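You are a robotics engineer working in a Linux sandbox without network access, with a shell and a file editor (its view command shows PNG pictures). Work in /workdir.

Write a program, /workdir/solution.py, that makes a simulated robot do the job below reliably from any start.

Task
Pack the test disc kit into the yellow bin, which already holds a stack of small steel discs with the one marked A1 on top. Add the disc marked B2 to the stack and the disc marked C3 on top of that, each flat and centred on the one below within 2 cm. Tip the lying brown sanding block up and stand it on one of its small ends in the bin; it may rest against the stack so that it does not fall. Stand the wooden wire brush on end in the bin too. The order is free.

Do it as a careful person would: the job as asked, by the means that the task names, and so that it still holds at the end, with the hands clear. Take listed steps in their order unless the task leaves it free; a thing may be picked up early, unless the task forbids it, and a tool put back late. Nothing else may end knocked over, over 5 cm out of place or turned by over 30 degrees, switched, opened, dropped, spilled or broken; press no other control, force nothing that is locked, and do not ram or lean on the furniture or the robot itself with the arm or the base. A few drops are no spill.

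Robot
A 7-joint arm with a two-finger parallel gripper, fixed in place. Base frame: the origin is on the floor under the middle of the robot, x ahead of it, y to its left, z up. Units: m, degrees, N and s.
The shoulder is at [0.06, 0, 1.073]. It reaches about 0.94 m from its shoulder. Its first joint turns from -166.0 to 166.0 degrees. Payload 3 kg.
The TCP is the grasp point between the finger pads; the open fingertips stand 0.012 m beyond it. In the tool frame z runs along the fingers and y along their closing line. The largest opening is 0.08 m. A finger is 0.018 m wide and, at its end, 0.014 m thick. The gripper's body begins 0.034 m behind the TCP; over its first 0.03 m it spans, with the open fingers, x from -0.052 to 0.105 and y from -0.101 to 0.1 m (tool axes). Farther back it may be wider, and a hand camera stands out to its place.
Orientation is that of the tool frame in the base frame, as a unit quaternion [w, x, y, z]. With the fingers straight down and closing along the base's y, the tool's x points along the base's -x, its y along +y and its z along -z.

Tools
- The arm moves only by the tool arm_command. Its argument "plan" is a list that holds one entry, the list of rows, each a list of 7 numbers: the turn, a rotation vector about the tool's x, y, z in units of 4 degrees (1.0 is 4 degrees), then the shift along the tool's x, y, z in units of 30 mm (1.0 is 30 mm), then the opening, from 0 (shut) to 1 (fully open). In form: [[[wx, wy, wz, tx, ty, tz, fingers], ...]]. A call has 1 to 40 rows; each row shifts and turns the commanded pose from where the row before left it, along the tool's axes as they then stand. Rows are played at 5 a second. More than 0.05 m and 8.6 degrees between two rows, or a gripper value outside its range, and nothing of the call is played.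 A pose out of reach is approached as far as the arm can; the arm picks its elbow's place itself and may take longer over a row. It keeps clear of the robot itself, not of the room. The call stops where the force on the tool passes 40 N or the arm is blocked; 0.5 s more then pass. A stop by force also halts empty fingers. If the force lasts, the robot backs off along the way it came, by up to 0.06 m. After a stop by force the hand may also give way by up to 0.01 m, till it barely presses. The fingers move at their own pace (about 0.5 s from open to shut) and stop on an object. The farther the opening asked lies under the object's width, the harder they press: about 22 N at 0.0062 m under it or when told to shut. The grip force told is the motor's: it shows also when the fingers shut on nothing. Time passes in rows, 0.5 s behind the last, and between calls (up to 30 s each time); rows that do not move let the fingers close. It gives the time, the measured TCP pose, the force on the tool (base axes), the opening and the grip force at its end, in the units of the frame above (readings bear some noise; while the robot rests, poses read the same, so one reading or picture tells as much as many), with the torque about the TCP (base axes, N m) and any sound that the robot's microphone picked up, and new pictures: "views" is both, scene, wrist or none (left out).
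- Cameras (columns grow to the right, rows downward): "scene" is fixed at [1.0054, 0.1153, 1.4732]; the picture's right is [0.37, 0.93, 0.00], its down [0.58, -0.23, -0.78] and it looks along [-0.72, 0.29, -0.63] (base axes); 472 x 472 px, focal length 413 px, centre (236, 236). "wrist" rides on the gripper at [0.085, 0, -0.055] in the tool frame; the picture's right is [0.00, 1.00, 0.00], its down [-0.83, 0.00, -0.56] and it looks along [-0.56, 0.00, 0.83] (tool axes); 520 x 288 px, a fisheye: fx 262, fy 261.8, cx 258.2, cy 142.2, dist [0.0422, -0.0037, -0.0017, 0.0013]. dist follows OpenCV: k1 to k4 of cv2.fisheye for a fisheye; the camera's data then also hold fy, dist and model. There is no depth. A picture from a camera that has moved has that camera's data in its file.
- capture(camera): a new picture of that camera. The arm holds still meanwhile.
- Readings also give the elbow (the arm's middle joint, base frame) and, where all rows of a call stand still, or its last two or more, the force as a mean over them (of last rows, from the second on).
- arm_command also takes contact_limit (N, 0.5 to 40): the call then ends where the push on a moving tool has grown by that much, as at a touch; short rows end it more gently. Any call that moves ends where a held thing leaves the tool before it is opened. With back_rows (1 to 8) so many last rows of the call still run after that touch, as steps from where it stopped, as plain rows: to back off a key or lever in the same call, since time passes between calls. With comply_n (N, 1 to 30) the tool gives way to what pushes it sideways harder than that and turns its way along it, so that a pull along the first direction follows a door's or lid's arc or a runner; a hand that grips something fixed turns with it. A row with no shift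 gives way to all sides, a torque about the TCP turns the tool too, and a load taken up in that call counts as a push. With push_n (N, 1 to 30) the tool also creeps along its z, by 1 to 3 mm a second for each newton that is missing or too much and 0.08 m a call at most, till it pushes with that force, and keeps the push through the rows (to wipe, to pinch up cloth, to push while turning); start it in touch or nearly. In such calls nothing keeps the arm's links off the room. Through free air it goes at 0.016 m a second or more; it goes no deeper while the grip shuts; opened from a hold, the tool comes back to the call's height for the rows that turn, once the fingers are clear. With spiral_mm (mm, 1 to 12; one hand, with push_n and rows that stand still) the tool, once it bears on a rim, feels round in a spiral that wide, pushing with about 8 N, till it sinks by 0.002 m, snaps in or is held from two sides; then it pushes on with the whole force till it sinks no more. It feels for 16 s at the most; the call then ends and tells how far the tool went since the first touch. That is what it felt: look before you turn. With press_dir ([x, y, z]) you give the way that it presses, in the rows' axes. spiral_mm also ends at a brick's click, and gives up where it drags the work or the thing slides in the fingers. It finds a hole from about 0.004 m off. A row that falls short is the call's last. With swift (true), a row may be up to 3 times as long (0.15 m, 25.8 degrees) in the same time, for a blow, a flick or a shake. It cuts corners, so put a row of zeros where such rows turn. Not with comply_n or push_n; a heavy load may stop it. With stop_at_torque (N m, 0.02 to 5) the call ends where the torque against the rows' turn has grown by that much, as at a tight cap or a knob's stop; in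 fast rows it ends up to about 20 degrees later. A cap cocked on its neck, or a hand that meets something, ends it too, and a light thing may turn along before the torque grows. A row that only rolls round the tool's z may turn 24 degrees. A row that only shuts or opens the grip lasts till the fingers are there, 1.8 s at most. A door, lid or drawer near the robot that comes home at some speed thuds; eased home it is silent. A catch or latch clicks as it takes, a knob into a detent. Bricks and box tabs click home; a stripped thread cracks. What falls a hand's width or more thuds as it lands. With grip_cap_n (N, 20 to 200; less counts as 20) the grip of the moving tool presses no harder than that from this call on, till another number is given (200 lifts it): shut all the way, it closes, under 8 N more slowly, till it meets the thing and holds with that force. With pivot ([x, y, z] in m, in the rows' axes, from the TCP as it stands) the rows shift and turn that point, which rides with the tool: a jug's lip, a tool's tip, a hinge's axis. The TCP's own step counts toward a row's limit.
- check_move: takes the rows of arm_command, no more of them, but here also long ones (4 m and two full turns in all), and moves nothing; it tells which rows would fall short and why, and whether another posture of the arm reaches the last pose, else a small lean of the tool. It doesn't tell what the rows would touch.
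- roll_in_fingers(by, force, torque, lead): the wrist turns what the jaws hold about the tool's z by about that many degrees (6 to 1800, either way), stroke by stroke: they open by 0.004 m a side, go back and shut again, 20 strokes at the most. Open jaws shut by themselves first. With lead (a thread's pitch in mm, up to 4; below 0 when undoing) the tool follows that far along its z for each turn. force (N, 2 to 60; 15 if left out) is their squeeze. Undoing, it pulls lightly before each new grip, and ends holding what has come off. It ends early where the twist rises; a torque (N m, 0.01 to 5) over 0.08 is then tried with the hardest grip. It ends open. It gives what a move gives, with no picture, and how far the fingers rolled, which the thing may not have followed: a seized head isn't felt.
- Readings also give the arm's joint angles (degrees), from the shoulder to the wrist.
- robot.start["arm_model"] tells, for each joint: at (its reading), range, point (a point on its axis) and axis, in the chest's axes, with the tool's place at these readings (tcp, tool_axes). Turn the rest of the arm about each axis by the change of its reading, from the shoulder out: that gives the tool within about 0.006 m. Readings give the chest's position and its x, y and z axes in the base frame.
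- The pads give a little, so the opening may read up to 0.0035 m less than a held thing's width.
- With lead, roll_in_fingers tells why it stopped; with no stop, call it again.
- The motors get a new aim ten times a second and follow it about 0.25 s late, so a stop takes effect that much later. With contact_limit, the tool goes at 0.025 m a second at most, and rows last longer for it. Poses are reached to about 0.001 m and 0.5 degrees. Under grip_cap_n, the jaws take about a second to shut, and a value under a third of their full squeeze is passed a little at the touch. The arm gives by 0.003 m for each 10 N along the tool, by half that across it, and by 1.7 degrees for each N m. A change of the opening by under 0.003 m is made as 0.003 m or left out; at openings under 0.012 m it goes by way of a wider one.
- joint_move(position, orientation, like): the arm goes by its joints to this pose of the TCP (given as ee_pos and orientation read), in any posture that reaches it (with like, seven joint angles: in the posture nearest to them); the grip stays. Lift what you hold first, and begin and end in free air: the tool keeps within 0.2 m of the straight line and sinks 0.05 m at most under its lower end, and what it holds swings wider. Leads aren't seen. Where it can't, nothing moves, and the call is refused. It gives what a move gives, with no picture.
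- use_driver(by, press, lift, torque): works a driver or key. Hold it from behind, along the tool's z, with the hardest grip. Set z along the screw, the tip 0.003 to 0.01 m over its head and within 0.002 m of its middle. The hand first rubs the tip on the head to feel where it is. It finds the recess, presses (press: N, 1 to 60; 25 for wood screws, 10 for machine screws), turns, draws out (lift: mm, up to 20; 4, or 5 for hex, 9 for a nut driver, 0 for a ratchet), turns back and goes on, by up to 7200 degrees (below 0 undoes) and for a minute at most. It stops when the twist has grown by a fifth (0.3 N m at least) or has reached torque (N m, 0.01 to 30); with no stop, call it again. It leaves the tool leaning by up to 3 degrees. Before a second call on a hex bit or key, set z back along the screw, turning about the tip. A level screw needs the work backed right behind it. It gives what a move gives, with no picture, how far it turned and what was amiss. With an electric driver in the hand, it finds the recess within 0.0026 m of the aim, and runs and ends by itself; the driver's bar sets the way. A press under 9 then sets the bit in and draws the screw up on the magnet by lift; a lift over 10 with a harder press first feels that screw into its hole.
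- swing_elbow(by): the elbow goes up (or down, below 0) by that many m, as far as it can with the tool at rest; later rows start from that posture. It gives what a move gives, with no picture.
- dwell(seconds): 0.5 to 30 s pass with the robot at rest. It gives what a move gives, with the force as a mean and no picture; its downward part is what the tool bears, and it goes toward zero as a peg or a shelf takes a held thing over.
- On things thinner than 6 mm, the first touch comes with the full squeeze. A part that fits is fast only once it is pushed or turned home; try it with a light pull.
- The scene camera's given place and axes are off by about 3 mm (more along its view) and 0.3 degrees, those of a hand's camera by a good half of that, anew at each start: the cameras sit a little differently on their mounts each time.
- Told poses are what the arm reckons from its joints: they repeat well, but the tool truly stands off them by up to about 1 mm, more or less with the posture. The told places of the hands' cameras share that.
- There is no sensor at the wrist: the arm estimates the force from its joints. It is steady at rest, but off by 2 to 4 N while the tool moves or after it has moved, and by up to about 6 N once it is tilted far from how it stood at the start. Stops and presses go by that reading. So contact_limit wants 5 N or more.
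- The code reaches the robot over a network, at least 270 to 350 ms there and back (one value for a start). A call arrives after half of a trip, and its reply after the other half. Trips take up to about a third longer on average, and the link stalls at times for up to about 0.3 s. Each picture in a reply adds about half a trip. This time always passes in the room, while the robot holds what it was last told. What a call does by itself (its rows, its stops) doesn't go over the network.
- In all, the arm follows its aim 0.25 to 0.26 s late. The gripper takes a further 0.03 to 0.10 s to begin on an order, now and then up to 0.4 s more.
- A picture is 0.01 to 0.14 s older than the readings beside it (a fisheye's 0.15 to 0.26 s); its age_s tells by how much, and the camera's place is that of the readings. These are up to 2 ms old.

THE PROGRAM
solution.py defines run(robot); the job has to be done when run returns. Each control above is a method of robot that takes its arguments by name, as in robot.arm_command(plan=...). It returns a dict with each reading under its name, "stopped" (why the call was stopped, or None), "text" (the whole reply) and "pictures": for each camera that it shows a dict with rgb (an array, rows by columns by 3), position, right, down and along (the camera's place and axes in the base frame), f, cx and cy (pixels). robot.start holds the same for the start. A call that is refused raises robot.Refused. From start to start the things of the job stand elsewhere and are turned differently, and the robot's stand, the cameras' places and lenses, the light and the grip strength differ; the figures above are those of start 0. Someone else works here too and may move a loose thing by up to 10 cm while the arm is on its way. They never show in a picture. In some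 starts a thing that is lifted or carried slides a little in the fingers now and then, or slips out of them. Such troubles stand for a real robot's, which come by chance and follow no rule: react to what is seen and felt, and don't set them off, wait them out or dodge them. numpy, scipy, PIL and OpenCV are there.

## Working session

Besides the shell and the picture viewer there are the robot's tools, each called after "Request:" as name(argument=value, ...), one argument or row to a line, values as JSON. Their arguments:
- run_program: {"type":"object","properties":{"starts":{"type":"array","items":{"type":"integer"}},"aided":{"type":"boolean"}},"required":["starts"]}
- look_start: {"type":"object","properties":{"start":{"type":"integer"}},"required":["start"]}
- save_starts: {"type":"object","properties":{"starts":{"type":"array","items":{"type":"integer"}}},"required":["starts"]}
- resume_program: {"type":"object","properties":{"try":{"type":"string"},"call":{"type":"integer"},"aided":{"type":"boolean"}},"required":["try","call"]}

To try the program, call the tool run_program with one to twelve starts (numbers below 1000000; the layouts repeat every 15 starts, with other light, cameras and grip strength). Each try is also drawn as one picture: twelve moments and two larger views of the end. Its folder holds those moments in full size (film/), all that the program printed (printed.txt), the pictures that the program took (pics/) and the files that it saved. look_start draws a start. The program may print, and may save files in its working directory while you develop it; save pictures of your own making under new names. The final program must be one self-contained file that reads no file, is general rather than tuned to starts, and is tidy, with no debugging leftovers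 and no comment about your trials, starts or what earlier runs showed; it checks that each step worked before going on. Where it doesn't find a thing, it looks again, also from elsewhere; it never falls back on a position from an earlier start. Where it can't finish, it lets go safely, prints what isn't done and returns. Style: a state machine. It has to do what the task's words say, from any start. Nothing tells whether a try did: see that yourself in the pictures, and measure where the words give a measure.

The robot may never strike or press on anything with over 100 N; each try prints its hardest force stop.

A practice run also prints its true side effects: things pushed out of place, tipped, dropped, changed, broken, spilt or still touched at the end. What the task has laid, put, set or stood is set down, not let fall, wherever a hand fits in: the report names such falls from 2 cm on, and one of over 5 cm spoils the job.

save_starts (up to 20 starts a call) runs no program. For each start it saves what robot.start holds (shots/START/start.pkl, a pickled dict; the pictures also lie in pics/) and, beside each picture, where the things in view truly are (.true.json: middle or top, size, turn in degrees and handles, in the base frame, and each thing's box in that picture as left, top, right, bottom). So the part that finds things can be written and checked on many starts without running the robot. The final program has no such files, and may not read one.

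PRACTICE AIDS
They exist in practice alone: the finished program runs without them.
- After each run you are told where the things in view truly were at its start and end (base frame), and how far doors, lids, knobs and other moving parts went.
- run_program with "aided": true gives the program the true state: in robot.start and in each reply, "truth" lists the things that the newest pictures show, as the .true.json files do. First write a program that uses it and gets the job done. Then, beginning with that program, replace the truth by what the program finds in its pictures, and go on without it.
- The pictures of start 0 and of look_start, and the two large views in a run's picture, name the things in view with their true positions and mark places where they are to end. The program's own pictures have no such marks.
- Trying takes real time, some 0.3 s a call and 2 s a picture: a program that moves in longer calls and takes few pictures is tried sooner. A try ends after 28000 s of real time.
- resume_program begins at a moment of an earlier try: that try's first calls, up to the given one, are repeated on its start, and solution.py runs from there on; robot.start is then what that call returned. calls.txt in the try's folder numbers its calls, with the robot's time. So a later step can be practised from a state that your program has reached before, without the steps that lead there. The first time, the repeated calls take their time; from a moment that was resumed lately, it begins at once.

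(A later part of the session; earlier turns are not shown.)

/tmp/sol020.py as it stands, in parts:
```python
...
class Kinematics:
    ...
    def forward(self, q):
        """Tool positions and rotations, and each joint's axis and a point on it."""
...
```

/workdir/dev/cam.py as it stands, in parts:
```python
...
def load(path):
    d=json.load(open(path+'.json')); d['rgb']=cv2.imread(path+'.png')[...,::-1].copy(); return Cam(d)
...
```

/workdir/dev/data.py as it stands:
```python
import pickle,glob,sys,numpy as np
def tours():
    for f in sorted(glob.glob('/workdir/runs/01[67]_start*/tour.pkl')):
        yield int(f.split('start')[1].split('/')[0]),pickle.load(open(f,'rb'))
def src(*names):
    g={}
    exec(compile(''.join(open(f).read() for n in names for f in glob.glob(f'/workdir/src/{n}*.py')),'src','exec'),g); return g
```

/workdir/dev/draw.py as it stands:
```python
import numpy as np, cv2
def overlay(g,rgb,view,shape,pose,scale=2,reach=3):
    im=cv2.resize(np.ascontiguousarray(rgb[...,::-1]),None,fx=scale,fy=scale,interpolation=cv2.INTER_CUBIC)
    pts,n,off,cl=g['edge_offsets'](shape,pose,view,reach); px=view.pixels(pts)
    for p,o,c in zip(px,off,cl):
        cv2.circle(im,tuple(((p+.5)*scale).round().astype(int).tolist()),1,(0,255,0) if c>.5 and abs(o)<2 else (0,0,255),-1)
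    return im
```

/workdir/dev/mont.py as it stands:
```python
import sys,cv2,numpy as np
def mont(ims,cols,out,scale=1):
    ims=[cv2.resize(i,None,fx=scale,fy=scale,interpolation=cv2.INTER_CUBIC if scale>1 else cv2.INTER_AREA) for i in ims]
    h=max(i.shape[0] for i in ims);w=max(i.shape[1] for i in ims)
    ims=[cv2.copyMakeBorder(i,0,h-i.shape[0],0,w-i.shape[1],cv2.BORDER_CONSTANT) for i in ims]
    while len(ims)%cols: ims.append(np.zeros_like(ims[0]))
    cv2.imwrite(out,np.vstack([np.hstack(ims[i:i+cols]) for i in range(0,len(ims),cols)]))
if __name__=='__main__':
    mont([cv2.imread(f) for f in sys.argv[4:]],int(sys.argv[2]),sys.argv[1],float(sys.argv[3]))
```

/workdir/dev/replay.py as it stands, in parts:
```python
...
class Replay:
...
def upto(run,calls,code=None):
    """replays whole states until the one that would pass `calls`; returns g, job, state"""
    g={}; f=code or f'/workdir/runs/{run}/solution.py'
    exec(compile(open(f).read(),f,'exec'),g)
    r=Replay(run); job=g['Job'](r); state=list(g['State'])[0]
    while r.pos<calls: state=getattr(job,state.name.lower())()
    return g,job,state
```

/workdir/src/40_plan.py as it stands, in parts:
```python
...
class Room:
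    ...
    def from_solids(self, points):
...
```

View /tmp/a.png

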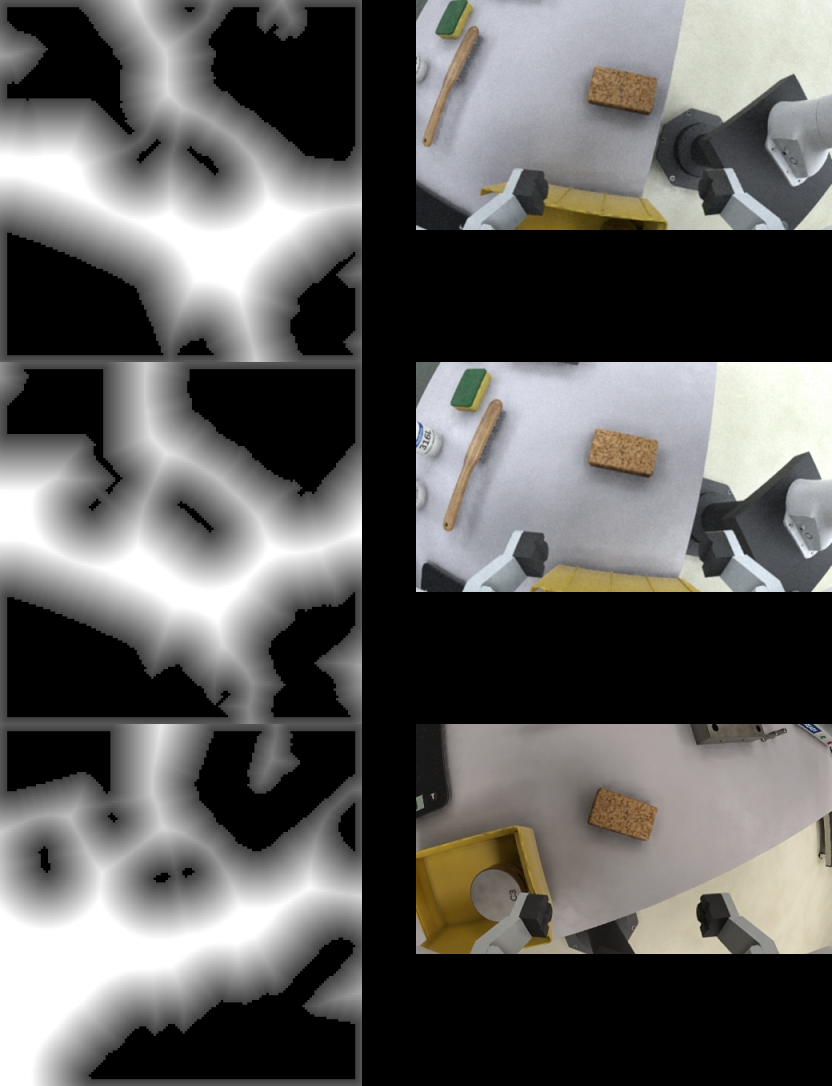

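```bash
cd /workdir; cat > dev/odd.py <<'E'
import sys,glob,re,pickle,collections
C=collections.defaultdict(list)
for f in sorted(glob.glob(f'/workdir/runs/{sys.argv[1]}_*/rec.pkl')):
    s,log=pickle.load(open(f,'rb'))
    for i,(n,k,r) in enumerate(log):
        if n in('check_move','capture') or isinstance(r,str): continue
        for l in r['text'].splitlines():
            if not re.match(r'(clock|ee_pos|orientation|force|moment|gripper_width|grasp_force|joint angles|elbow|chest|joints allow|mean force|stopped in row \d+: the force on the tool changed)',l):
                C[re.sub(r'-?\d+(\.\d+)?','#',l)[:110]].append(f'{f.split("start")[1].split("/")[0]}:{i}')
for k,v in C.items(): print(len(v),k,v[:7])
E
python dev/odd.py '0[12][0189]'; cat > /tmp/s10.py <<'E'
import sys; sys.path.insert(0,'/workdir/dev')
from replay import *
g,job,state=upto('021_start110',46); globals().update({k:v for k,v in g.items() if not k.startswith('__')})
q=np.radians([job.robot.log[51][2]['joint angles']]); p,R,ax,pt=job.arm.model.forward(q); ax,pt=ax[0],pt[0]
print(np.round(pt,3),np.round(ax[4:],2))
for side in (-0.08,-0.04,0,0.04,0.08):
    print(side,np.round(job.room.from_solids(pt[5]+side*ax[5]-np.arange(0,0.31,0.05)[:,None]*ax[4]),3))
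E
python /tmp/s10.py
```

```text
2 out of reach, approached as far as the arm can: row # (row #: the arm is stretched; short by # m and # degrees ['4:78', '117:124']
10 out of reach, approached as far as the arm can: row # (row #: joint #, # at its end (# is at the shoulder); sh ['107:169', '107:176', '107:182', '107:183', '107:190', '107:197', '107:204']
1 heard: thud ['107:232']
2 the forearm leant on something, up to # N ['110:51', '110:52']
[[0.06  0.    1.073]
 [0.06  0.    1.073]
 [0.179 0.262 1.205]
 [0.189 0.295 1.13 ]
 [0.331 0.64  1.007]
 [0.331 0.64  1.007]
 [0.384 0.729 0.916]] [[ 0.32  0.8  -0.51]
 [-0.89  0.07 -0.46]
 [ 0.46  0.02 -0.89]]
-0.08 [0.173 0.168 0.177 0.198 0.226 0.256 0.286]
-0.04 [0.142 0.14  0.152 0.176 0.203 0.232 0.261]
0 [0.112 0.113 0.132 0.158 0.183 0.21  0.238]
0.04 [0.082 0.09  0.116 0.144 0.165 0.19  0.216]
0.08 [0.052 0.071 0.107 0.136 0.152 0.173 0.197]
```

```bash
cd /workdir; python - <<'E'
import sys; sys.path.insert(0,'/workdir/dev')
from replay import *
r=Replay('021_start107')
for i in list(range(163,167))+list(range(225,235)):
    n,k,x=r.log[i]
    print(i,n,len(k.get('plan',[[]])[0]),k.get('contact_limit'),x.get('ee_pos'),x.get('joint angles'),x.get('force'),[o['centre'] for o in x.get('truth',[]) if 'brush' in o['name']][:3], x['stopped'], x['text'][:200] if n=='check_move' else '')
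E
```

```text
163 arm_command 28 None [0.5029, 0.4038, 1.1955] [28.0, 32.4, 25.3, 53.9, -12.2, 121.0, -177.0] [0.5, -0.1, 0.0] [[0.469, 0.37, 1.09]] None 
164 capture 0 None None None None [[0.469, 0.37, 1.09]] None 
165 check_move 6 None None None None [[0.469, 0.37, 1.09]] None every row is in reach
166 arm_command 17 None [0.2937, 0.4531, 1.1876] [9.3, 98.2, 139.1, 105.2, -80.8, 134.4, -208.5] [-0.8, 0.9, 0.2] [[0.281, 0.461, 1.073]] None 
225 arm_command 32 6 [0.2925, 0.4511, 1.1527] [3.5, 98.7, 133.2, 110.1, -79.1, 129.0, -208.5] [-0.4, 0.6, 0.1] [[0.281, 0.458, 1.038]] None 
226 arm_command 4 None [0.2922, 0.4532, 1.1908] [11.2, 98.8, 140.6, 104.7, -82.2, 136.6, -208.6] [-1.4, 0.4, -1.3] [[0.281, 0.461, 1.076]] None 
227 capture 0 None None None None [[0.281, 0.461, 1.076]] None 
228 check_move 6 None None None None [[0.281, 0.461, 1.077]] None every row is in reach
229 arm_command 17 None [0.5061, 0.4036, 1.1957] [11.0, 66.6, 108.7, 46.8, -72.9, 142.5, -155.5] [1.1, 1.0, -1.2] [[0.475, 0.371, 1.089]] None 
230 arm_command 40 12 [0.5666, 0.458, 1.049] [-18.6, 81.1, 102.8, 97.5, -87.6, 88.9, -145.6] [0.0, -0.1, -0.5] [[0.589, 0.482, 0.938]] None 
231 arm_command 40 12 [0.5679, 0.4602, 1.0437] [-18.5, 80.9, 101.9, 97.7, -87.8, 87.8, -145.5] [-1.2, -0.5, 1.7] [[0.591, 0.484, 0.933]] stopped in row 4: the force on the tool changed by as much as was asked; the commanded pose now lies on the row's line, as far along as the tool got 
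232 arm_command 6 None [0.5675, 0.459, 1.0428] [-18.6, 81.0, 101.9, 97.6, -87.5, 88.0, -145.6] [-1.6, -0.2, 0.9] [[0.491, 0.373, 0.818]] None 
233 arm_command 4 None [0.5569, 0.4476, 1.1006] [-19.2, 77.6, 106.7, 96.7, -83.5, 92.4, -145.9] [-1.5, 0.4, 1.6] [[0.491, 0.373, 0.818]] None 
234 joint_move 0 None [0.2593, 0.567, 1.1093] [69.3, 5.9, 5.3, 106.7, -15.7, 65.0, -129.7] [-2.4, 0.4, 1.1] [[0.491, 0.373, 0.818]] None 
```

```bash
cd /workdir; wc -l src/*.py dev/*.py; cat src/10_geometry.py src/15_shapes.py
```

```text
  102 src/10_geometry.py
   43 src/15_shapes.py
  238 src/20_vision.py
   40 src/22_marks.py
  128 src/30_arm.py
  273 src/40_plan.py
   63 src/45_eyes.py
  409 src/50_job.py
   58 dev/base.py
   37 dev/cam.py
    7 dev/data.py
    7 dev/draw.py
    9 dev/exp.py
   29 dev/exp2.py
   27 dev/exp3.py
   36 dev/exp4.py
   66 dev/harness.py
   32 dev/kin.py
    9 dev/mont.py
   10 dev/odd.py
   39 dev/replay.py
    6 dev/sub.py
   12 dev/summ.py
   29 dev/tour.py
 1709 total
"""Packs the test disc kit into the yellow bin.

Discs B2 and C3 go on the stack.  The sanding block is tipped up on the table, taken again from
above and stood in the bin.  The wire brush is taken by the end of its handle, so that it swings
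head down, and is stood in a back corner, where the stack and two walls keep it from falling.

Poses are pairs (position, rotation matrix) in the base frame; lengths in m, angles in degrees.
"""
from collections import Counter, namedtuple
from enum import Enum, auto
from itertools import product

import cv2
import numpy as np
from scipy import ndimage
from scipy.spatial import ConvexHull
from scipy.spatial.transform import Rotation

# ---------------------------------------------------------------------------- geometry

X, Y, Z = np.eye(3)
DOWN = np.diag([-1.0, 1.0, -1.0])


def unit(v):
    return v / (np.linalg.norm(v, axis=-1, keepdims=True) + 1e-12)


def turn(axis, degrees):
    return Rotation.from_rotvec(unit(np.asarray(axis, float)) * np.radians(degrees)).as_matrix()


def rotation_vector(matrix):
    return np.degrees(Rotation.from_matrix(matrix).as_rotvec())


def heading(v):
    return np.degrees(np.arctan2(v[1], v[0]))


def level(v):
    return np.asarray(v, float) * [1, 1, 0]


def angle_between(a, b):
    return np.degrees(np.arccos(np.clip(unit(a) @ unit(b), -1, 1)))


def ramp(value, zero, one):
    return np.clip((value - zero) / (one - zero), 0, 1)


class Pose(namedtuple("Pose", "p R")):
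    def __matmul__(self, other):
        return Pose(self.p + self.R @ other.p, self.R @ other.R)

    def inverse(self):
        return Pose(-self.R.T @ self.p, self.R.T)

    def apply(self, points):
        return np.asarray(points, float) @ self.R.T + self.p

    def shifted(self, by):
        return Pose(self.p + by, self.R)

    def at_height(self, z):
        return Pose(level(self.p) + z * Z, self.R)

    def turned(self, rotation, about=None):
        about = self.p if about is None else about
        return Pose(about + rotation @ (self.p - about), rotation @ self.R)

    def towards(self, other, share):
        rest = rotation_vector(other.R @ self.R.T)
        return Pose(self.p + share * (other.p - self.p), turn(rest, share * np.linalg.norm(rest)) @ self.R)

    def gap(self, other):
        return np.linalg.norm(other.p - self.p), np.linalg.norm(rotation_vector(other.R @ self.R.T))


def steps_between(a, b, length, angle):
    """The poses from just after a up to b, at most so far apart."""
    distance, degrees = a.gap(b)
    count = int(max(1, np.ceil(distance / length), np.ceil(degrees / angle)))
    return [a.towards(b, (k + 1) / count) for k in range(count)]


def box_corners(xs, ys, zs):
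    return np.array(list(product(xs, ys, zs)), float)


def box_surface(xs, ys, zs, spacing=0.009):
    axes = [np.linspace(a, b, int(np.ceil(abs(b - a) / spacing)) + 1) for a, b in (xs, ys, zs)]
    points = box_corners(*axes)
    return points[np.any([np.isin(points[:, k], axes[k][[0, -1]]) for k in range(3)], axis=0)]


def ring(radius, z, count):
    a = np.arange(count) * 2 * np.pi / count
    return np.column_stack([radius * np.cos(a), radius * np.sin(a), np.full(count, z)])



# ---------------------------------------------------------------------------- shapes

TABLE = 0.80
DISC_RADIUS, DISC_FACE_RADIUS, DISC_HEIGHT = 0.034, 0.0334, 0.02
BLOCK_SIZE = np.array([0.11, 0.062, 0.03])
BIN_FLOOR, BIN_RIM, BIN_SIDE, BIN_BACK = 0.004, 0.125, 0.0705, 0.1145

# A shape stands out in one layer of a picture and is made of convex parts, given by their corners.
Shape = namedtuple("Shape", "name layer parts")


def bar(*sections):
    """A part along x with bevelled edges, from its cross sections (x, half width, bottom, top)."""
    return np.array([(x, side * (half - inset), z) for x, half, low, high in sections for side in (-1, 1)
                     for inset, z in ((0.003, low), (0, low + 0.003), (0, high - 0.003), (0.003, high))])


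DISC = Shape("disc", "bright", [np.vstack([ring(DISC_RADIUS, z, 40) for z in (-0.01, 0.01)])])
BLOCK = Shape("sanding block", "wood", [bar((-0.055, 0.031, -0.015, 0.015), (0.055, 0.031, -0.015, 0.015))])

# The brush has x toward its head and z out of its back.
BRUSH = Shape("wire brush", "wood", [bar(*[(x, half, 0.005, 0.02) for x, half in outline]) for outline in (
    [(-0.1345, 0.004), (-0.132, 0.0075), (-0.128, 0.0102), (-0.12, 0.0112), (-0.085, 0.0106), (-0.014, 0.0088)],
    [(-0.014, 0.0088), (0.005, 0.013), (0.016, 0.0145), (0.07, 0.0145), (0.12, 0.013), (0.127, 0.01), (0.132, 0.004)])])
BRISTLES = box_corners((0.016, 0.125), (-0.011, 0.011), (-0.02, 0.005))

# The bin has its origin on the table and y toward the high back wall, where the stack is.
BIN = Shape("bin", "yellow", [
    box_corners((-0.0735, 0.0735), (-0.115, 0.1175), (0, 0.065)),
    box_corners((-0.0735, 0.0735), (BIN_BACK, 0.1175), (0, BIN_RIM)),
    box_corners((-0.074, -BIN_SIDE), (-0.115, 0.1175), (0, BIN_RIM)),
    box_corners((BIN_SIDE, 0.074), (-0.115, 0.1175), (0, BIN_RIM))])


def parts_at(shape, pose):
    return [pose.apply(part) for part in shape.parts]


def finger_parts(width):
    return [np.vstack([box_corners((-0.0105, 0.0105), (s * width / 2, s * (width / 2 + thick)), [z])
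                       for z, thick in ((0.012, 0.014), (-0.025, 0.027), (-0.036, 0.027))]) for s in (-1, 1)]
```

```bash
cd /workdir; cat src/30_arm.py src/40_plan.py
```

```text
# ---------------------------------------------------------------------------- the arm

FULL_OPENING = 0.08
CAMERA_AT = np.array([0.085, 0.0, -0.055])
STRAIN_LIMIT = 1.0


class Kinematics:
    """The arm's model, for many postures at once (angles in radians)."""

    def __init__(self, start):
        model, axes = start["arm_model"], np.array(start["chest axes"])
        chest = np.array(start["chest position"])
        self.zero = np.radians(model["at"])
        self.low, self.high = np.radians(model["range"]).T
        self.points = np.array(model["point"]) @ axes + chest
        self.axes = unit(np.array(model["axis"]) @ axes)
        self.tool = Pose(np.array(model["tcp"]) @ axes + chest, (np.array(model["tool_axes"]) @ axes).T)
        self.shoulder = self.points[1]

    def forward(self, q):
        """Tool positions and rotations, and each joint's axis and a point on it."""
        rotation, shift = np.tile(np.eye(3), (len(q), 1, 1)), np.zeros((len(q), 3))
        axes, points = np.empty((2, len(q), 7, 3))
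        for k, (axis, point) in enumerate(zip(self.axes, self.points)):
            axes[:, k], points[:, k] = rotation @ axis, rotation @ point + shift
            angle, cross = (q[:, k] - self.zero[k])[:, None, None], np.cross(np.eye(3), axis)
            rotation = rotation @ (np.eye(3) + np.sin(angle) * cross + (1 - np.cos(angle)) * (cross @ cross))
            shift = points[:, k] - rotation @ point
        return rotation @ self.tool.p + shift, rotation @ self.tool.R, axes, points

    def excursion(self, q):
        return (2 * q - self.low - self.high) / (self.high - self.low)

    def follow(self, poses, q, rounds=30):
        """Postures for the poses, each sought from its q, and their strain (below 1 is usable)."""
        p, R, q = np.array([a.p for a in poses]), np.array([a.R for a in poses]), np.array(q)
        for k in range(rounds):
            now, frame, axes, points = self.forward(q)
            miss = np.hstack([p - now, 0.3 * Rotation.from_matrix(R @ frame.swapaxes(1, 2)).as_rotvec()])
            Jt = np.concatenate([np.cross(axes, now[:, None] - points), 0.3 * axes], axis=2)
            J = Jt.swapaxes(1, 2)
            ease = -0.25 * self.excursion(q) ** 5
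            ease[:, 2] -= 0.15 * q[:, 2]
            ease = ease[..., None] * (k < rounds - 6)
            step = (ease + Jt @ np.linalg.solve(J @ Jt + 2e-4 * np.eye(6), miss[..., None] - J @ ease))[..., 0]
            q = np.clip(q + step / np.maximum(1, np.abs(step).max(1, keepdims=True) / 0.4), self.low, self.high)
            q[:, 3] = np.maximum(q[:, 3], np.radians(30))
        worst = np.max([(np.abs(self.excursion(q)).max(1) / 0.96) ** 8,
                        (0.025 / np.linalg.svd(J, compute_uv=False)[:, -1]) ** 2,
                        (np.degrees(q[:, 2]) / 70) ** 2], axis=0)
        return q, worst + 500 * np.linalg.norm(miss, axis=1)

    def solve(self, poses):
        """The easiest elbow-up posture for each pose, and its strain."""
        wrists = list(product((-70, 0, 70), (-160, -45, 70)))
        seeds = np.radians([[heading(a.p - self.shoulder), 20, 0, 100, q5, 70, q7]
                            for a in poses for q5, q7 in wrists])
        q, strain = self.follow([a for a in poses for _ in wrists], seeds)
        best = strain.reshape(len(poses), -1).argmin(1) + len(wrists) * np.arange(len(poses))
        return q[best], strain[best]


class Arm:
    """Moves the tool through poses and keeps the last readings."""

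    def __init__(self, robot):
        self.robot, self.reading = robot, robot.start
        self.model = Kinematics(robot.start)
        self.opening = FULL_OPENING

    @property
    def pose(self):
        w, x, y, z = self.reading["orientation"]
        return Pose(np.array(self.reading["ee_pos"]), Rotation.from_quat([x, y, z, w]).as_matrix())

    @property
    def joints(self):
        return np.radians(self.reading["joint angles"])

    @property
    def width(self):
        return self.reading["gripper_width"]

    def rows(self, route, length, angle):
        rows, last = [], self.pose
        for goal in route:
            for pose in steps_between(last, goal, length, angle):
                step = last.inverse() @ pose
                rows.append([*rotation_vector(step.R) / 4, *step.p / 0.03, self.opening / FULL_OPENING])
                last = pose
        return np.array(rows).tolist()

    def can_follow(self, *route):
        try:
            return "would fall short" not in self.robot.check_move(plan=[self.rows(route, 0.15, 30)])
        except self.robot.Refused:
            return False

    def move(self, *route, speed=0.15, **options):
        """Goes through the poses on straight lines; tells whether it got to the last."""
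        rows = self.rows(route, speed / 5, 7)
        for k in range(0, len(rows), 40):
            self.reading = self.robot.arm_command(plan=[rows[k:k + 40]], **options)
            if self.reading["stopped"]:
                return False
        distance, degrees = self.pose.gap(route[-1])
        return distance < 0.006 and degrees < 2.5

    def jump(self, pose, posture):
        """Goes to the pose by the joints; only for free air, well above everything."""
        x, y, z, w = Rotation.from_matrix(pose.R).as_quat().tolist()
        try:
            self.reading = self.robot.joint_move(position=pose.p.tolist(), orientation=[w, x, y, z],
                                                 like=np.degrees(posture).tolist())
        except self.robot.Refused:
            return False
        return not self.reading["stopped"] and self.pose.gap(pose)[0] < 0.006

    def feel(self, *route, speed=0.025, limit=8):
        """A slow move that ends at the first touch."""
        return self.move(*route, speed=speed, contact_limit=limit)

    def set_fingers(self, opening, rows=4, **options):
        self.opening = opening
        self.reading = self.robot.arm_command(plan=[[[0, 0, 0, 0, 0, 0, opening / FULL_OPENING]] * rows], **options)



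# ---------------------------------------------------------------------------- planning

CLUTTER_TOP = TABLE + 0.05
JAR_TOP = TABLE + 0.115
CLEAR_OF_ALL = TABLE + 0.145
FREE_AIR = CLEAR_OF_ALL + 0.05
APPROACH = 0.06

HAND = np.vstack([box_surface((-0.021, 0.021), (-0.102, 0.102), (-0.06, -0.034)),
                  box_surface((-0.027, 0.027), (-0.102, 0.102), (-0.115, -0.06)),
                  box_surface((-0.052, -0.03), (-0.016, 0.016), (-0.086, -0.046)),
                  box_surface((0.075, 0.105), (-0.013, 0.013), (-0.085, -0.048)),
                  box_surface((-0.036, 0.036), (-0.088, -0.04), (-0.16, -0.115)),
                  *[ring(0.046, z, 32) for z in np.arange(-0.2, -0.105, 0.01)]])


def hand_points(opening):
    fingers = [box_surface((-0.0095, 0.0095), (s * opening / 2, s * (opening / 2 + thick)), zs, 0.007)
               for s in (-1, 1) for thick, zs in ((0.016, (0, 0.012)), (0.021, (-0.012, 0)), (0.027, (-0.034, -0.012)))]
    return np.vstack([HAND, *fingers])


def box_distance(beyond):
    """Signed distance from a box, given how far the points lie beyond it along each axis."""
    return np.linalg.norm(np.maximum(beyond, 0), axis=-1) + np.minimum(beyond.max(-1), 0)


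class Room:
    """What the hand keeps clear of: solids that are known well, and the clutter round one thing.

    Clutter is whatever is not bare table.  It is taken as low, but for the jars with blue lids."""

    SPACING, HALF = 0.004, 0.3

    def __init__(self, solids, views, shape, pose):
        self.solids = solids
        grid = level_grid(level(pose.p), self.HALF, self.SPACING)
        self.corner = grid[0, 0]
        low = ~np.any([view.at("bare", grid + (TABLE + 0.02) * Z) > 0.5 for view in views], axis=0)
        for part in parts_at(shape, pose):
            low &= depth_inside(part, grid) < -0.014
        jars = mean_of_seen(np.array([view.at("blue", grid + (JAR_TOP - 0.01) * Z) for view in views])) > 0.6
        low = ndimage.binary_closing(ndimage.binary_opening(low), iterations=3)
        jars = ndimage.binary_dilation(ndimage.binary_opening(jars), iterations=2)
        self.low, self.jars = self.distances(low), self.distances(jars)

    def distances(self, taken):
        if not taken.any():
            return np.ones(taken.shape)
        return (ndimage.distance_transform_edt(~taken) - ndimage.distance_transform_edt(taken)) * self.SPACING

    def from_map(self, distances, top, points):
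        cells = np.moveaxis(points - self.corner, -1, 0)[:2] / self.SPACING
        aside = ndimage.map_coordinates(distances, cells, order=1, cval=1.0)
        return box_distance(np.stack([aside, points[..., 2] - top], axis=-1))

    def from_clutter(self, points):
        return self.from_map(self.low, CLUTTER_TOP, points)

    def from_solids(self, points):
        nearest = self.from_map(self.jars, JAR_TOP, points)
        for shape, pose in self.solids:
            local = pose.inverse().apply(points)
            if shape is DISC:
                beyond = [np.linalg.norm(local[..., :2], axis=-1) - DISC_RADIUS, np.abs(local[..., 2]) - DISC_HEIGHT / 2]
                nearest = np.minimum(nearest, box_distance(np.stack(beyond, axis=-1)))
                continue
            for part in shape.parts:
                nearest = np.minimum(nearest, box_distance(np.maximum(part.min(0) - local, local - part.max(0))))
        return nearest

    def crowding(self, poses, points):
        """Near 0 where the points are in the open at all the poses, over 1 where they may touch."""
        points = np.vstack([pose.apply(points) for pose in poses])
        points = points[points[:, 2] < max([JAR_TOP] + [np.vstack(parts_at(*s))[:, 2].max() for s in self.solids]) + 0.03]
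        if not len(points):
            return 0.0
        solid, clutter = self.from_solids(points).min(), self.from_clutter(points).min()
        if solid < 0.003 or points[:, 2].min() < TABLE + 0.002:
            return np.inf
        return np.exp((0.003 - solid) / 0.008) + np.exp(-max(clutter, 0) / 0.008) + 100 * max(-clutter, 0)


def depth_inside(corners, points):
    """How far the points lie inside the outline that the corners have from above."""
    sides = ConvexHull(corners[:, :2]).equations
    return -(points[..., :2] @ sides[:, :2].T + sides[:, 2]).max(-1)


def backed_off(tool, by=APPROACH):
    return tool.shifted(-by * tool.R[:, 2])


def overhead(tool):
    return above(backed_off(tool), (), FREE_AIR)


def above(tool, load, lowest=CLEAR_OF_ALL):
    """The tool at this pose or straight above it, with all of the hand and its load that high."""
    points = tool.apply(np.vstack([HAND, *finger_parts(FULL_OPENING), *load]))
    return tool.shifted(max(0, lowest - points[:, 2].min()) * Z)


# A grip is the tool's pose in the thing's frame, and the thing's pose in the tool's once lifted.
Grip = namedtuple("Grip", "tool held")
# A move takes a thing, by one of the grips on any of its like poses, to one of the goals (cost, pose).
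Move = namedtuple("Move", "shape opening width grips likes goals")
Plan = namedtuple("Plan", "cost crowding thing grip posture")


def firm_grip(point, rotation):
    tool = Pose(np.array(point, float), rotation)
    return Grip(tool, tool.inverse())


def spun(pose, step):
    return [pose.turned(turn(Z, yaw)) for yaw in range(0, 360, step)]


def stack_move(disc, below):
    grips = [firm_grip((0, 0, 0.009), turn(Y, pitch) @ DOWN) for pitch in (0, -9, 9, -18, 18, -27, 27)]
    goals = [(0, goal) for goal in spun(below.shifted(DISC_HEIGHT * Z), 15)]
    return Move(DISC, FULL_OPENING, 2 * DISC_RADIUS, grips, spun(disc, 15), goals)


ON_END, ON_SIDE = turn(Y, -90), turn(X, 90)


def tip_move(block, spots):
    """The hand leans toward the end that comes up, and as far the other way after the quarter turn."""
    flat = abs(block.R[2, 2]) > 0.7
    width, height = BLOCK_SIZE[[1, 2] if flat else [2, 1]]
    upright = np.eye(3) if flat else ON_SIDE.T
    grips = [firm_grip(upright @ [0.03, 0, height / 2 - 0.01], upright @ turn(Y, lean) @ turn(Z, side) @ DOWN)
             for lean, side in ((35, 0), (45, 0), (25, 180))]
    goals = [(cost, goal) for cost, spot in spots
             for goal in spun(Pose(level(spot) + (TABLE + BLOCK_SIZE[0] / 2) * Z, ON_END), 20)]
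    return Move(BLOCK, min(FULL_OPENING, width + 0.025), width, grips, spun(block, 180), goals)


def free_spots(room, block, table):
    """Places near the block where it can stand: on the table, clear of things, away from the edge."""
    spots = level_grid(level(block.p) + (TABLE + 0.01) * Z, 0.12, 0.03).reshape(-1, 3)
    space = np.minimum(room.from_clutter(spots), room.from_solids(spots))
    inside, away = depth_inside(table, spots), np.linalg.norm(level(spots - block.p), axis=1)
    cost = ramp(space, 0.12, 0.04) + ramp(inside, 0.1, 0.02) + 2 * away
    usable = np.flatnonzero((away < 0.001) | ((space > 0.05) & (inside > 0.04)))
    return [(cost[k], spots[k]) for k in usable[np.argsort(cost[usable])[:8]]]


def drag_move(model, room, block, table):
    """Draws the lying block, with the fingertips on its top, to where the hand has room to tip it."""
    tipping, body = tip_move(block, []), box_surface(*np.column_stack([-BLOCK_SIZE, BLOCK_SIZE]) * 0.45)
    goals = []
    for shift, yaw in product([offset for radius in (0.04, 0.08, 0.12) for offset in ring(radius, 0, 12)], (0, -30, 30)):
        goal = block.turned(turn(Z, yaw)).shifted(shift)
        way = np.vstack([pose.apply(body) for pose in steps_between(block, goal, 0.02, 10)])
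        if depth_inside(table, goal.p) > 0.035 and min(room.from_clutter(way).min(), room.from_solids(way).min()) > 0:
            cost, crowding, _ = weigh_picks(model, room, tipping, list(product(spun(goal, 180), tipping.grips)))
            if crowding[cost.argmin()] < 1:
                goals.append(((cost + crowding).min() + 4 * np.linalg.norm(shift) + abs(yaw) / 100, goal))
    tips = (block.p[2] - TABLE + 0.012) * Z
    grips = [firm_grip(block.R.T @ tips, block.R.T @ turn(Z, heading(block.R[:, 0]) + yaw) @ DOWN) for yaw in (-90, 90)]
    return Move(BLOCK, 0.055, 0, grips, [block], sorted(goals, key=lambda goal: goal[0])[:6])


def block_move(block, box):
    grips = [firm_grip((0.042, 0, 0), ON_END.T @ turn(X, pitch) @ turn(Z, 90) @ DOWN) for pitch in (0, -10, 10)]
    goal = box @ Pose(np.array([0, -0.03, BIN_FLOOR + BLOCK_SIZE[0] / 2]), ON_END)
    return Move(BLOCK, 0.055, BLOCK_SIZE[2], grips, spun(block, 180), [(0, pose) for pose in spun(goal, 90)])


BRUSH_GRIP = np.array([-0.11, 0, 0.012])
BRUSH_FOOT = np.array([0.132, 0, 0.0125])
BRUSH_SAG = 37  # friction in the fingers stops the swinging brush about this far from the vertical
HEAD_DOWN = np.column_stack([-Z, -X, Y])
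# Ways to stand the brush between the stack and the side wall: cost, turn, and the foot's x and y.
CORNER_STANDS = ((0, 0, 0.051, 0.09), (0.3, 12, 0.0485, 0.093), (0.6, -10, 0.052, 0.084))


def hanging(swing):
    """The brush in the tool's frame, swung that far from the line of the fingers."""
    rotation = turn(Y, -swing) @ np.column_stack([Z, Y, -X])
    return Pose(-rotation @ BRUSH_GRIP, rotation)


def brush_move(brush, box, stack):
    grips = [Grip(Pose(BRUSH_GRIP, turn(X, roll) @ turn(Y, pitch) @ DOWN), hanging(swing))
             for roll in (0, -15, 15) for pitch in (0, -15, 15) for swing in (12, 0, -12)]
    goals = []
    for side, (cost, yaw, x, y) in product((-1, 1), CORNER_STANDS):
        crowded = max(side * box.inverse().apply(disc.p)[0] for disc in stack)
        rotation = turn(Z, side * yaw) @ HEAD_DOWN
        foot = np.array([side * (x + crowded / 2), y, BIN_FLOOR])
        goals.append((cost + 100 * crowded, box @ Pose(foot - rotation @ BRUSH_FOOT, rotation)))
    return Move(BRUSH, 0.05, 0.0228, grips, [brush], goals)


def lift_route(shape, thing, grip, shoulder):
    """Most things go straight up.  The brush is raised about its head, which stays put while the
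    handle turns in the fingers; in the air the hand then tilts on till it has the wanted swing."""
    tool = thing @ grip.tool
    if shape is not BRUSH:
        return [above(tool, parts_at(shape, grip.held))]
    along, hinge, head = thing.R[:, 0], tool.R[:, 1], thing.apply([0.125, 0, -0.02])
    arc = [Pose(tool.turned(turn(hinge, share * (90 - BRUSH_SAG)), head).p, tool.R) for share in (0.25, 0.5, 0.75, 1)]
    inward = level(shoulder - arc[-1].p)
    spare = max(0, np.linalg.norm(inward) - 0.6)
    high = arc[-1].at_height(CLEAR_OF_ALL + 0.25)
    sagging = turn(np.cross(Z, along), 90 - BRUSH_SAG) @ np.column_stack([along, np.cross(Z, along), Z])
    return [*arc, high.shifted(unit(inward) * spare / 2),
            Pose(high.p + unit(inward) * spare, sagging @ grip.held.R.T)]


def weigh(model, room, routes, opening):
    """For each route of tool poses, which begins with its lowest: its cost, how crowded it is, and
    the posture at each of its poses."""
    hand = hand_points(opening)
    crowding = np.array([room.crowding([route[0], backed_off(route[0], APPROACH / 2), backed_off(route[0]), route[1]], hand)
                         for route in routes])
    cost, postures = np.full(len(routes), np.inf), np.zeros((len(routes), len(routes[0]), 7))
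    free = np.flatnonzero(np.isfinite(crowding))
    if len(free):
        q, strain = model.solve([routes[k][0] for k in free])
        joints = model.forward(q)[3]
        forearm = joints[:, 5, None] + np.linspace(0, 0.6, 4)[:, None] * (joints[:, 3] - joints[:, 5])[:, None]
        strain[np.minimum(room.from_solids(forearm), forearm[..., 2] - CLUTTER_TOP).min(1) < 0.075] = np.inf
        postures[free, 0] = q
        for stage in range(1, len(routes[0])):
            q, later = model.follow([routes[k][stage] for k in free], q, rounds=16)
            postures[free, stage], strain = q, np.maximum(strain, later)
        lean = np.array([angle_between(routes[k][0].R[:, 2], -Z) for k in free])
        cost[free] = np.where(strain < STRAIN_LIMIT, crowding[free] + strain + lean / 100, np.inf)
    return cost, crowding, postures


def weigh_picks(model, room, move, picks):
    routes = [[thing @ grip.tool, overhead(thing @ grip.tool), *lift_route(move.shape, thing, grip, model.shoulder)]
              for thing, grip in picks]
    return weigh(model, room, routes, move.opening)


def weigh_goals(model, room, move, held):
    tools = [goal @ held.inverse() for _, goal in move.goals]
    cost, _, postures = weigh(model, room, [[tool, above(tool, parts_at(move.shape, held))] for tool in tools], move.opening)
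    return cost + [extra for extra, _ in move.goals], postures[:, 1]


def travel(start, ends):
    return 0.15 * np.abs(ends - start).max(-1)


def make_plan(model, room, move, banned=()):
    """The easiest way to take the thing that also lets it be put down, or None."""
    picks = [(thing, grip) for thing in move.likes for grip in move.grips
             if not any((thing @ grip.tool).gap(tool)[0] < 0.01 and (thing @ grip.tool).gap(tool)[1] < 25 for tool in banned)]
    if not picks or not move.goals:
        return None
    cost, crowding, postures = weigh_picks(model, room, move, picks)
    best, goals = None, {}
    for k in np.argsort(cost)[:np.isfinite(cost).sum()]:
        if best and cost[k] > best.cost:
            break
        thing, grip = picks[k]
        key = grip.held.R.tobytes()
        if key not in goals:
            goals[key] = weigh_goals(model, room, move, grip.held)
        total = cost[k] + np.min(goals[key][0] + travel(postures[k, -1], goals[key][1]))
        if total < (best.cost if best else np.inf):
            best = Plan(total, crowding[k], thing, grip, postures[k, 1])
    return best
```

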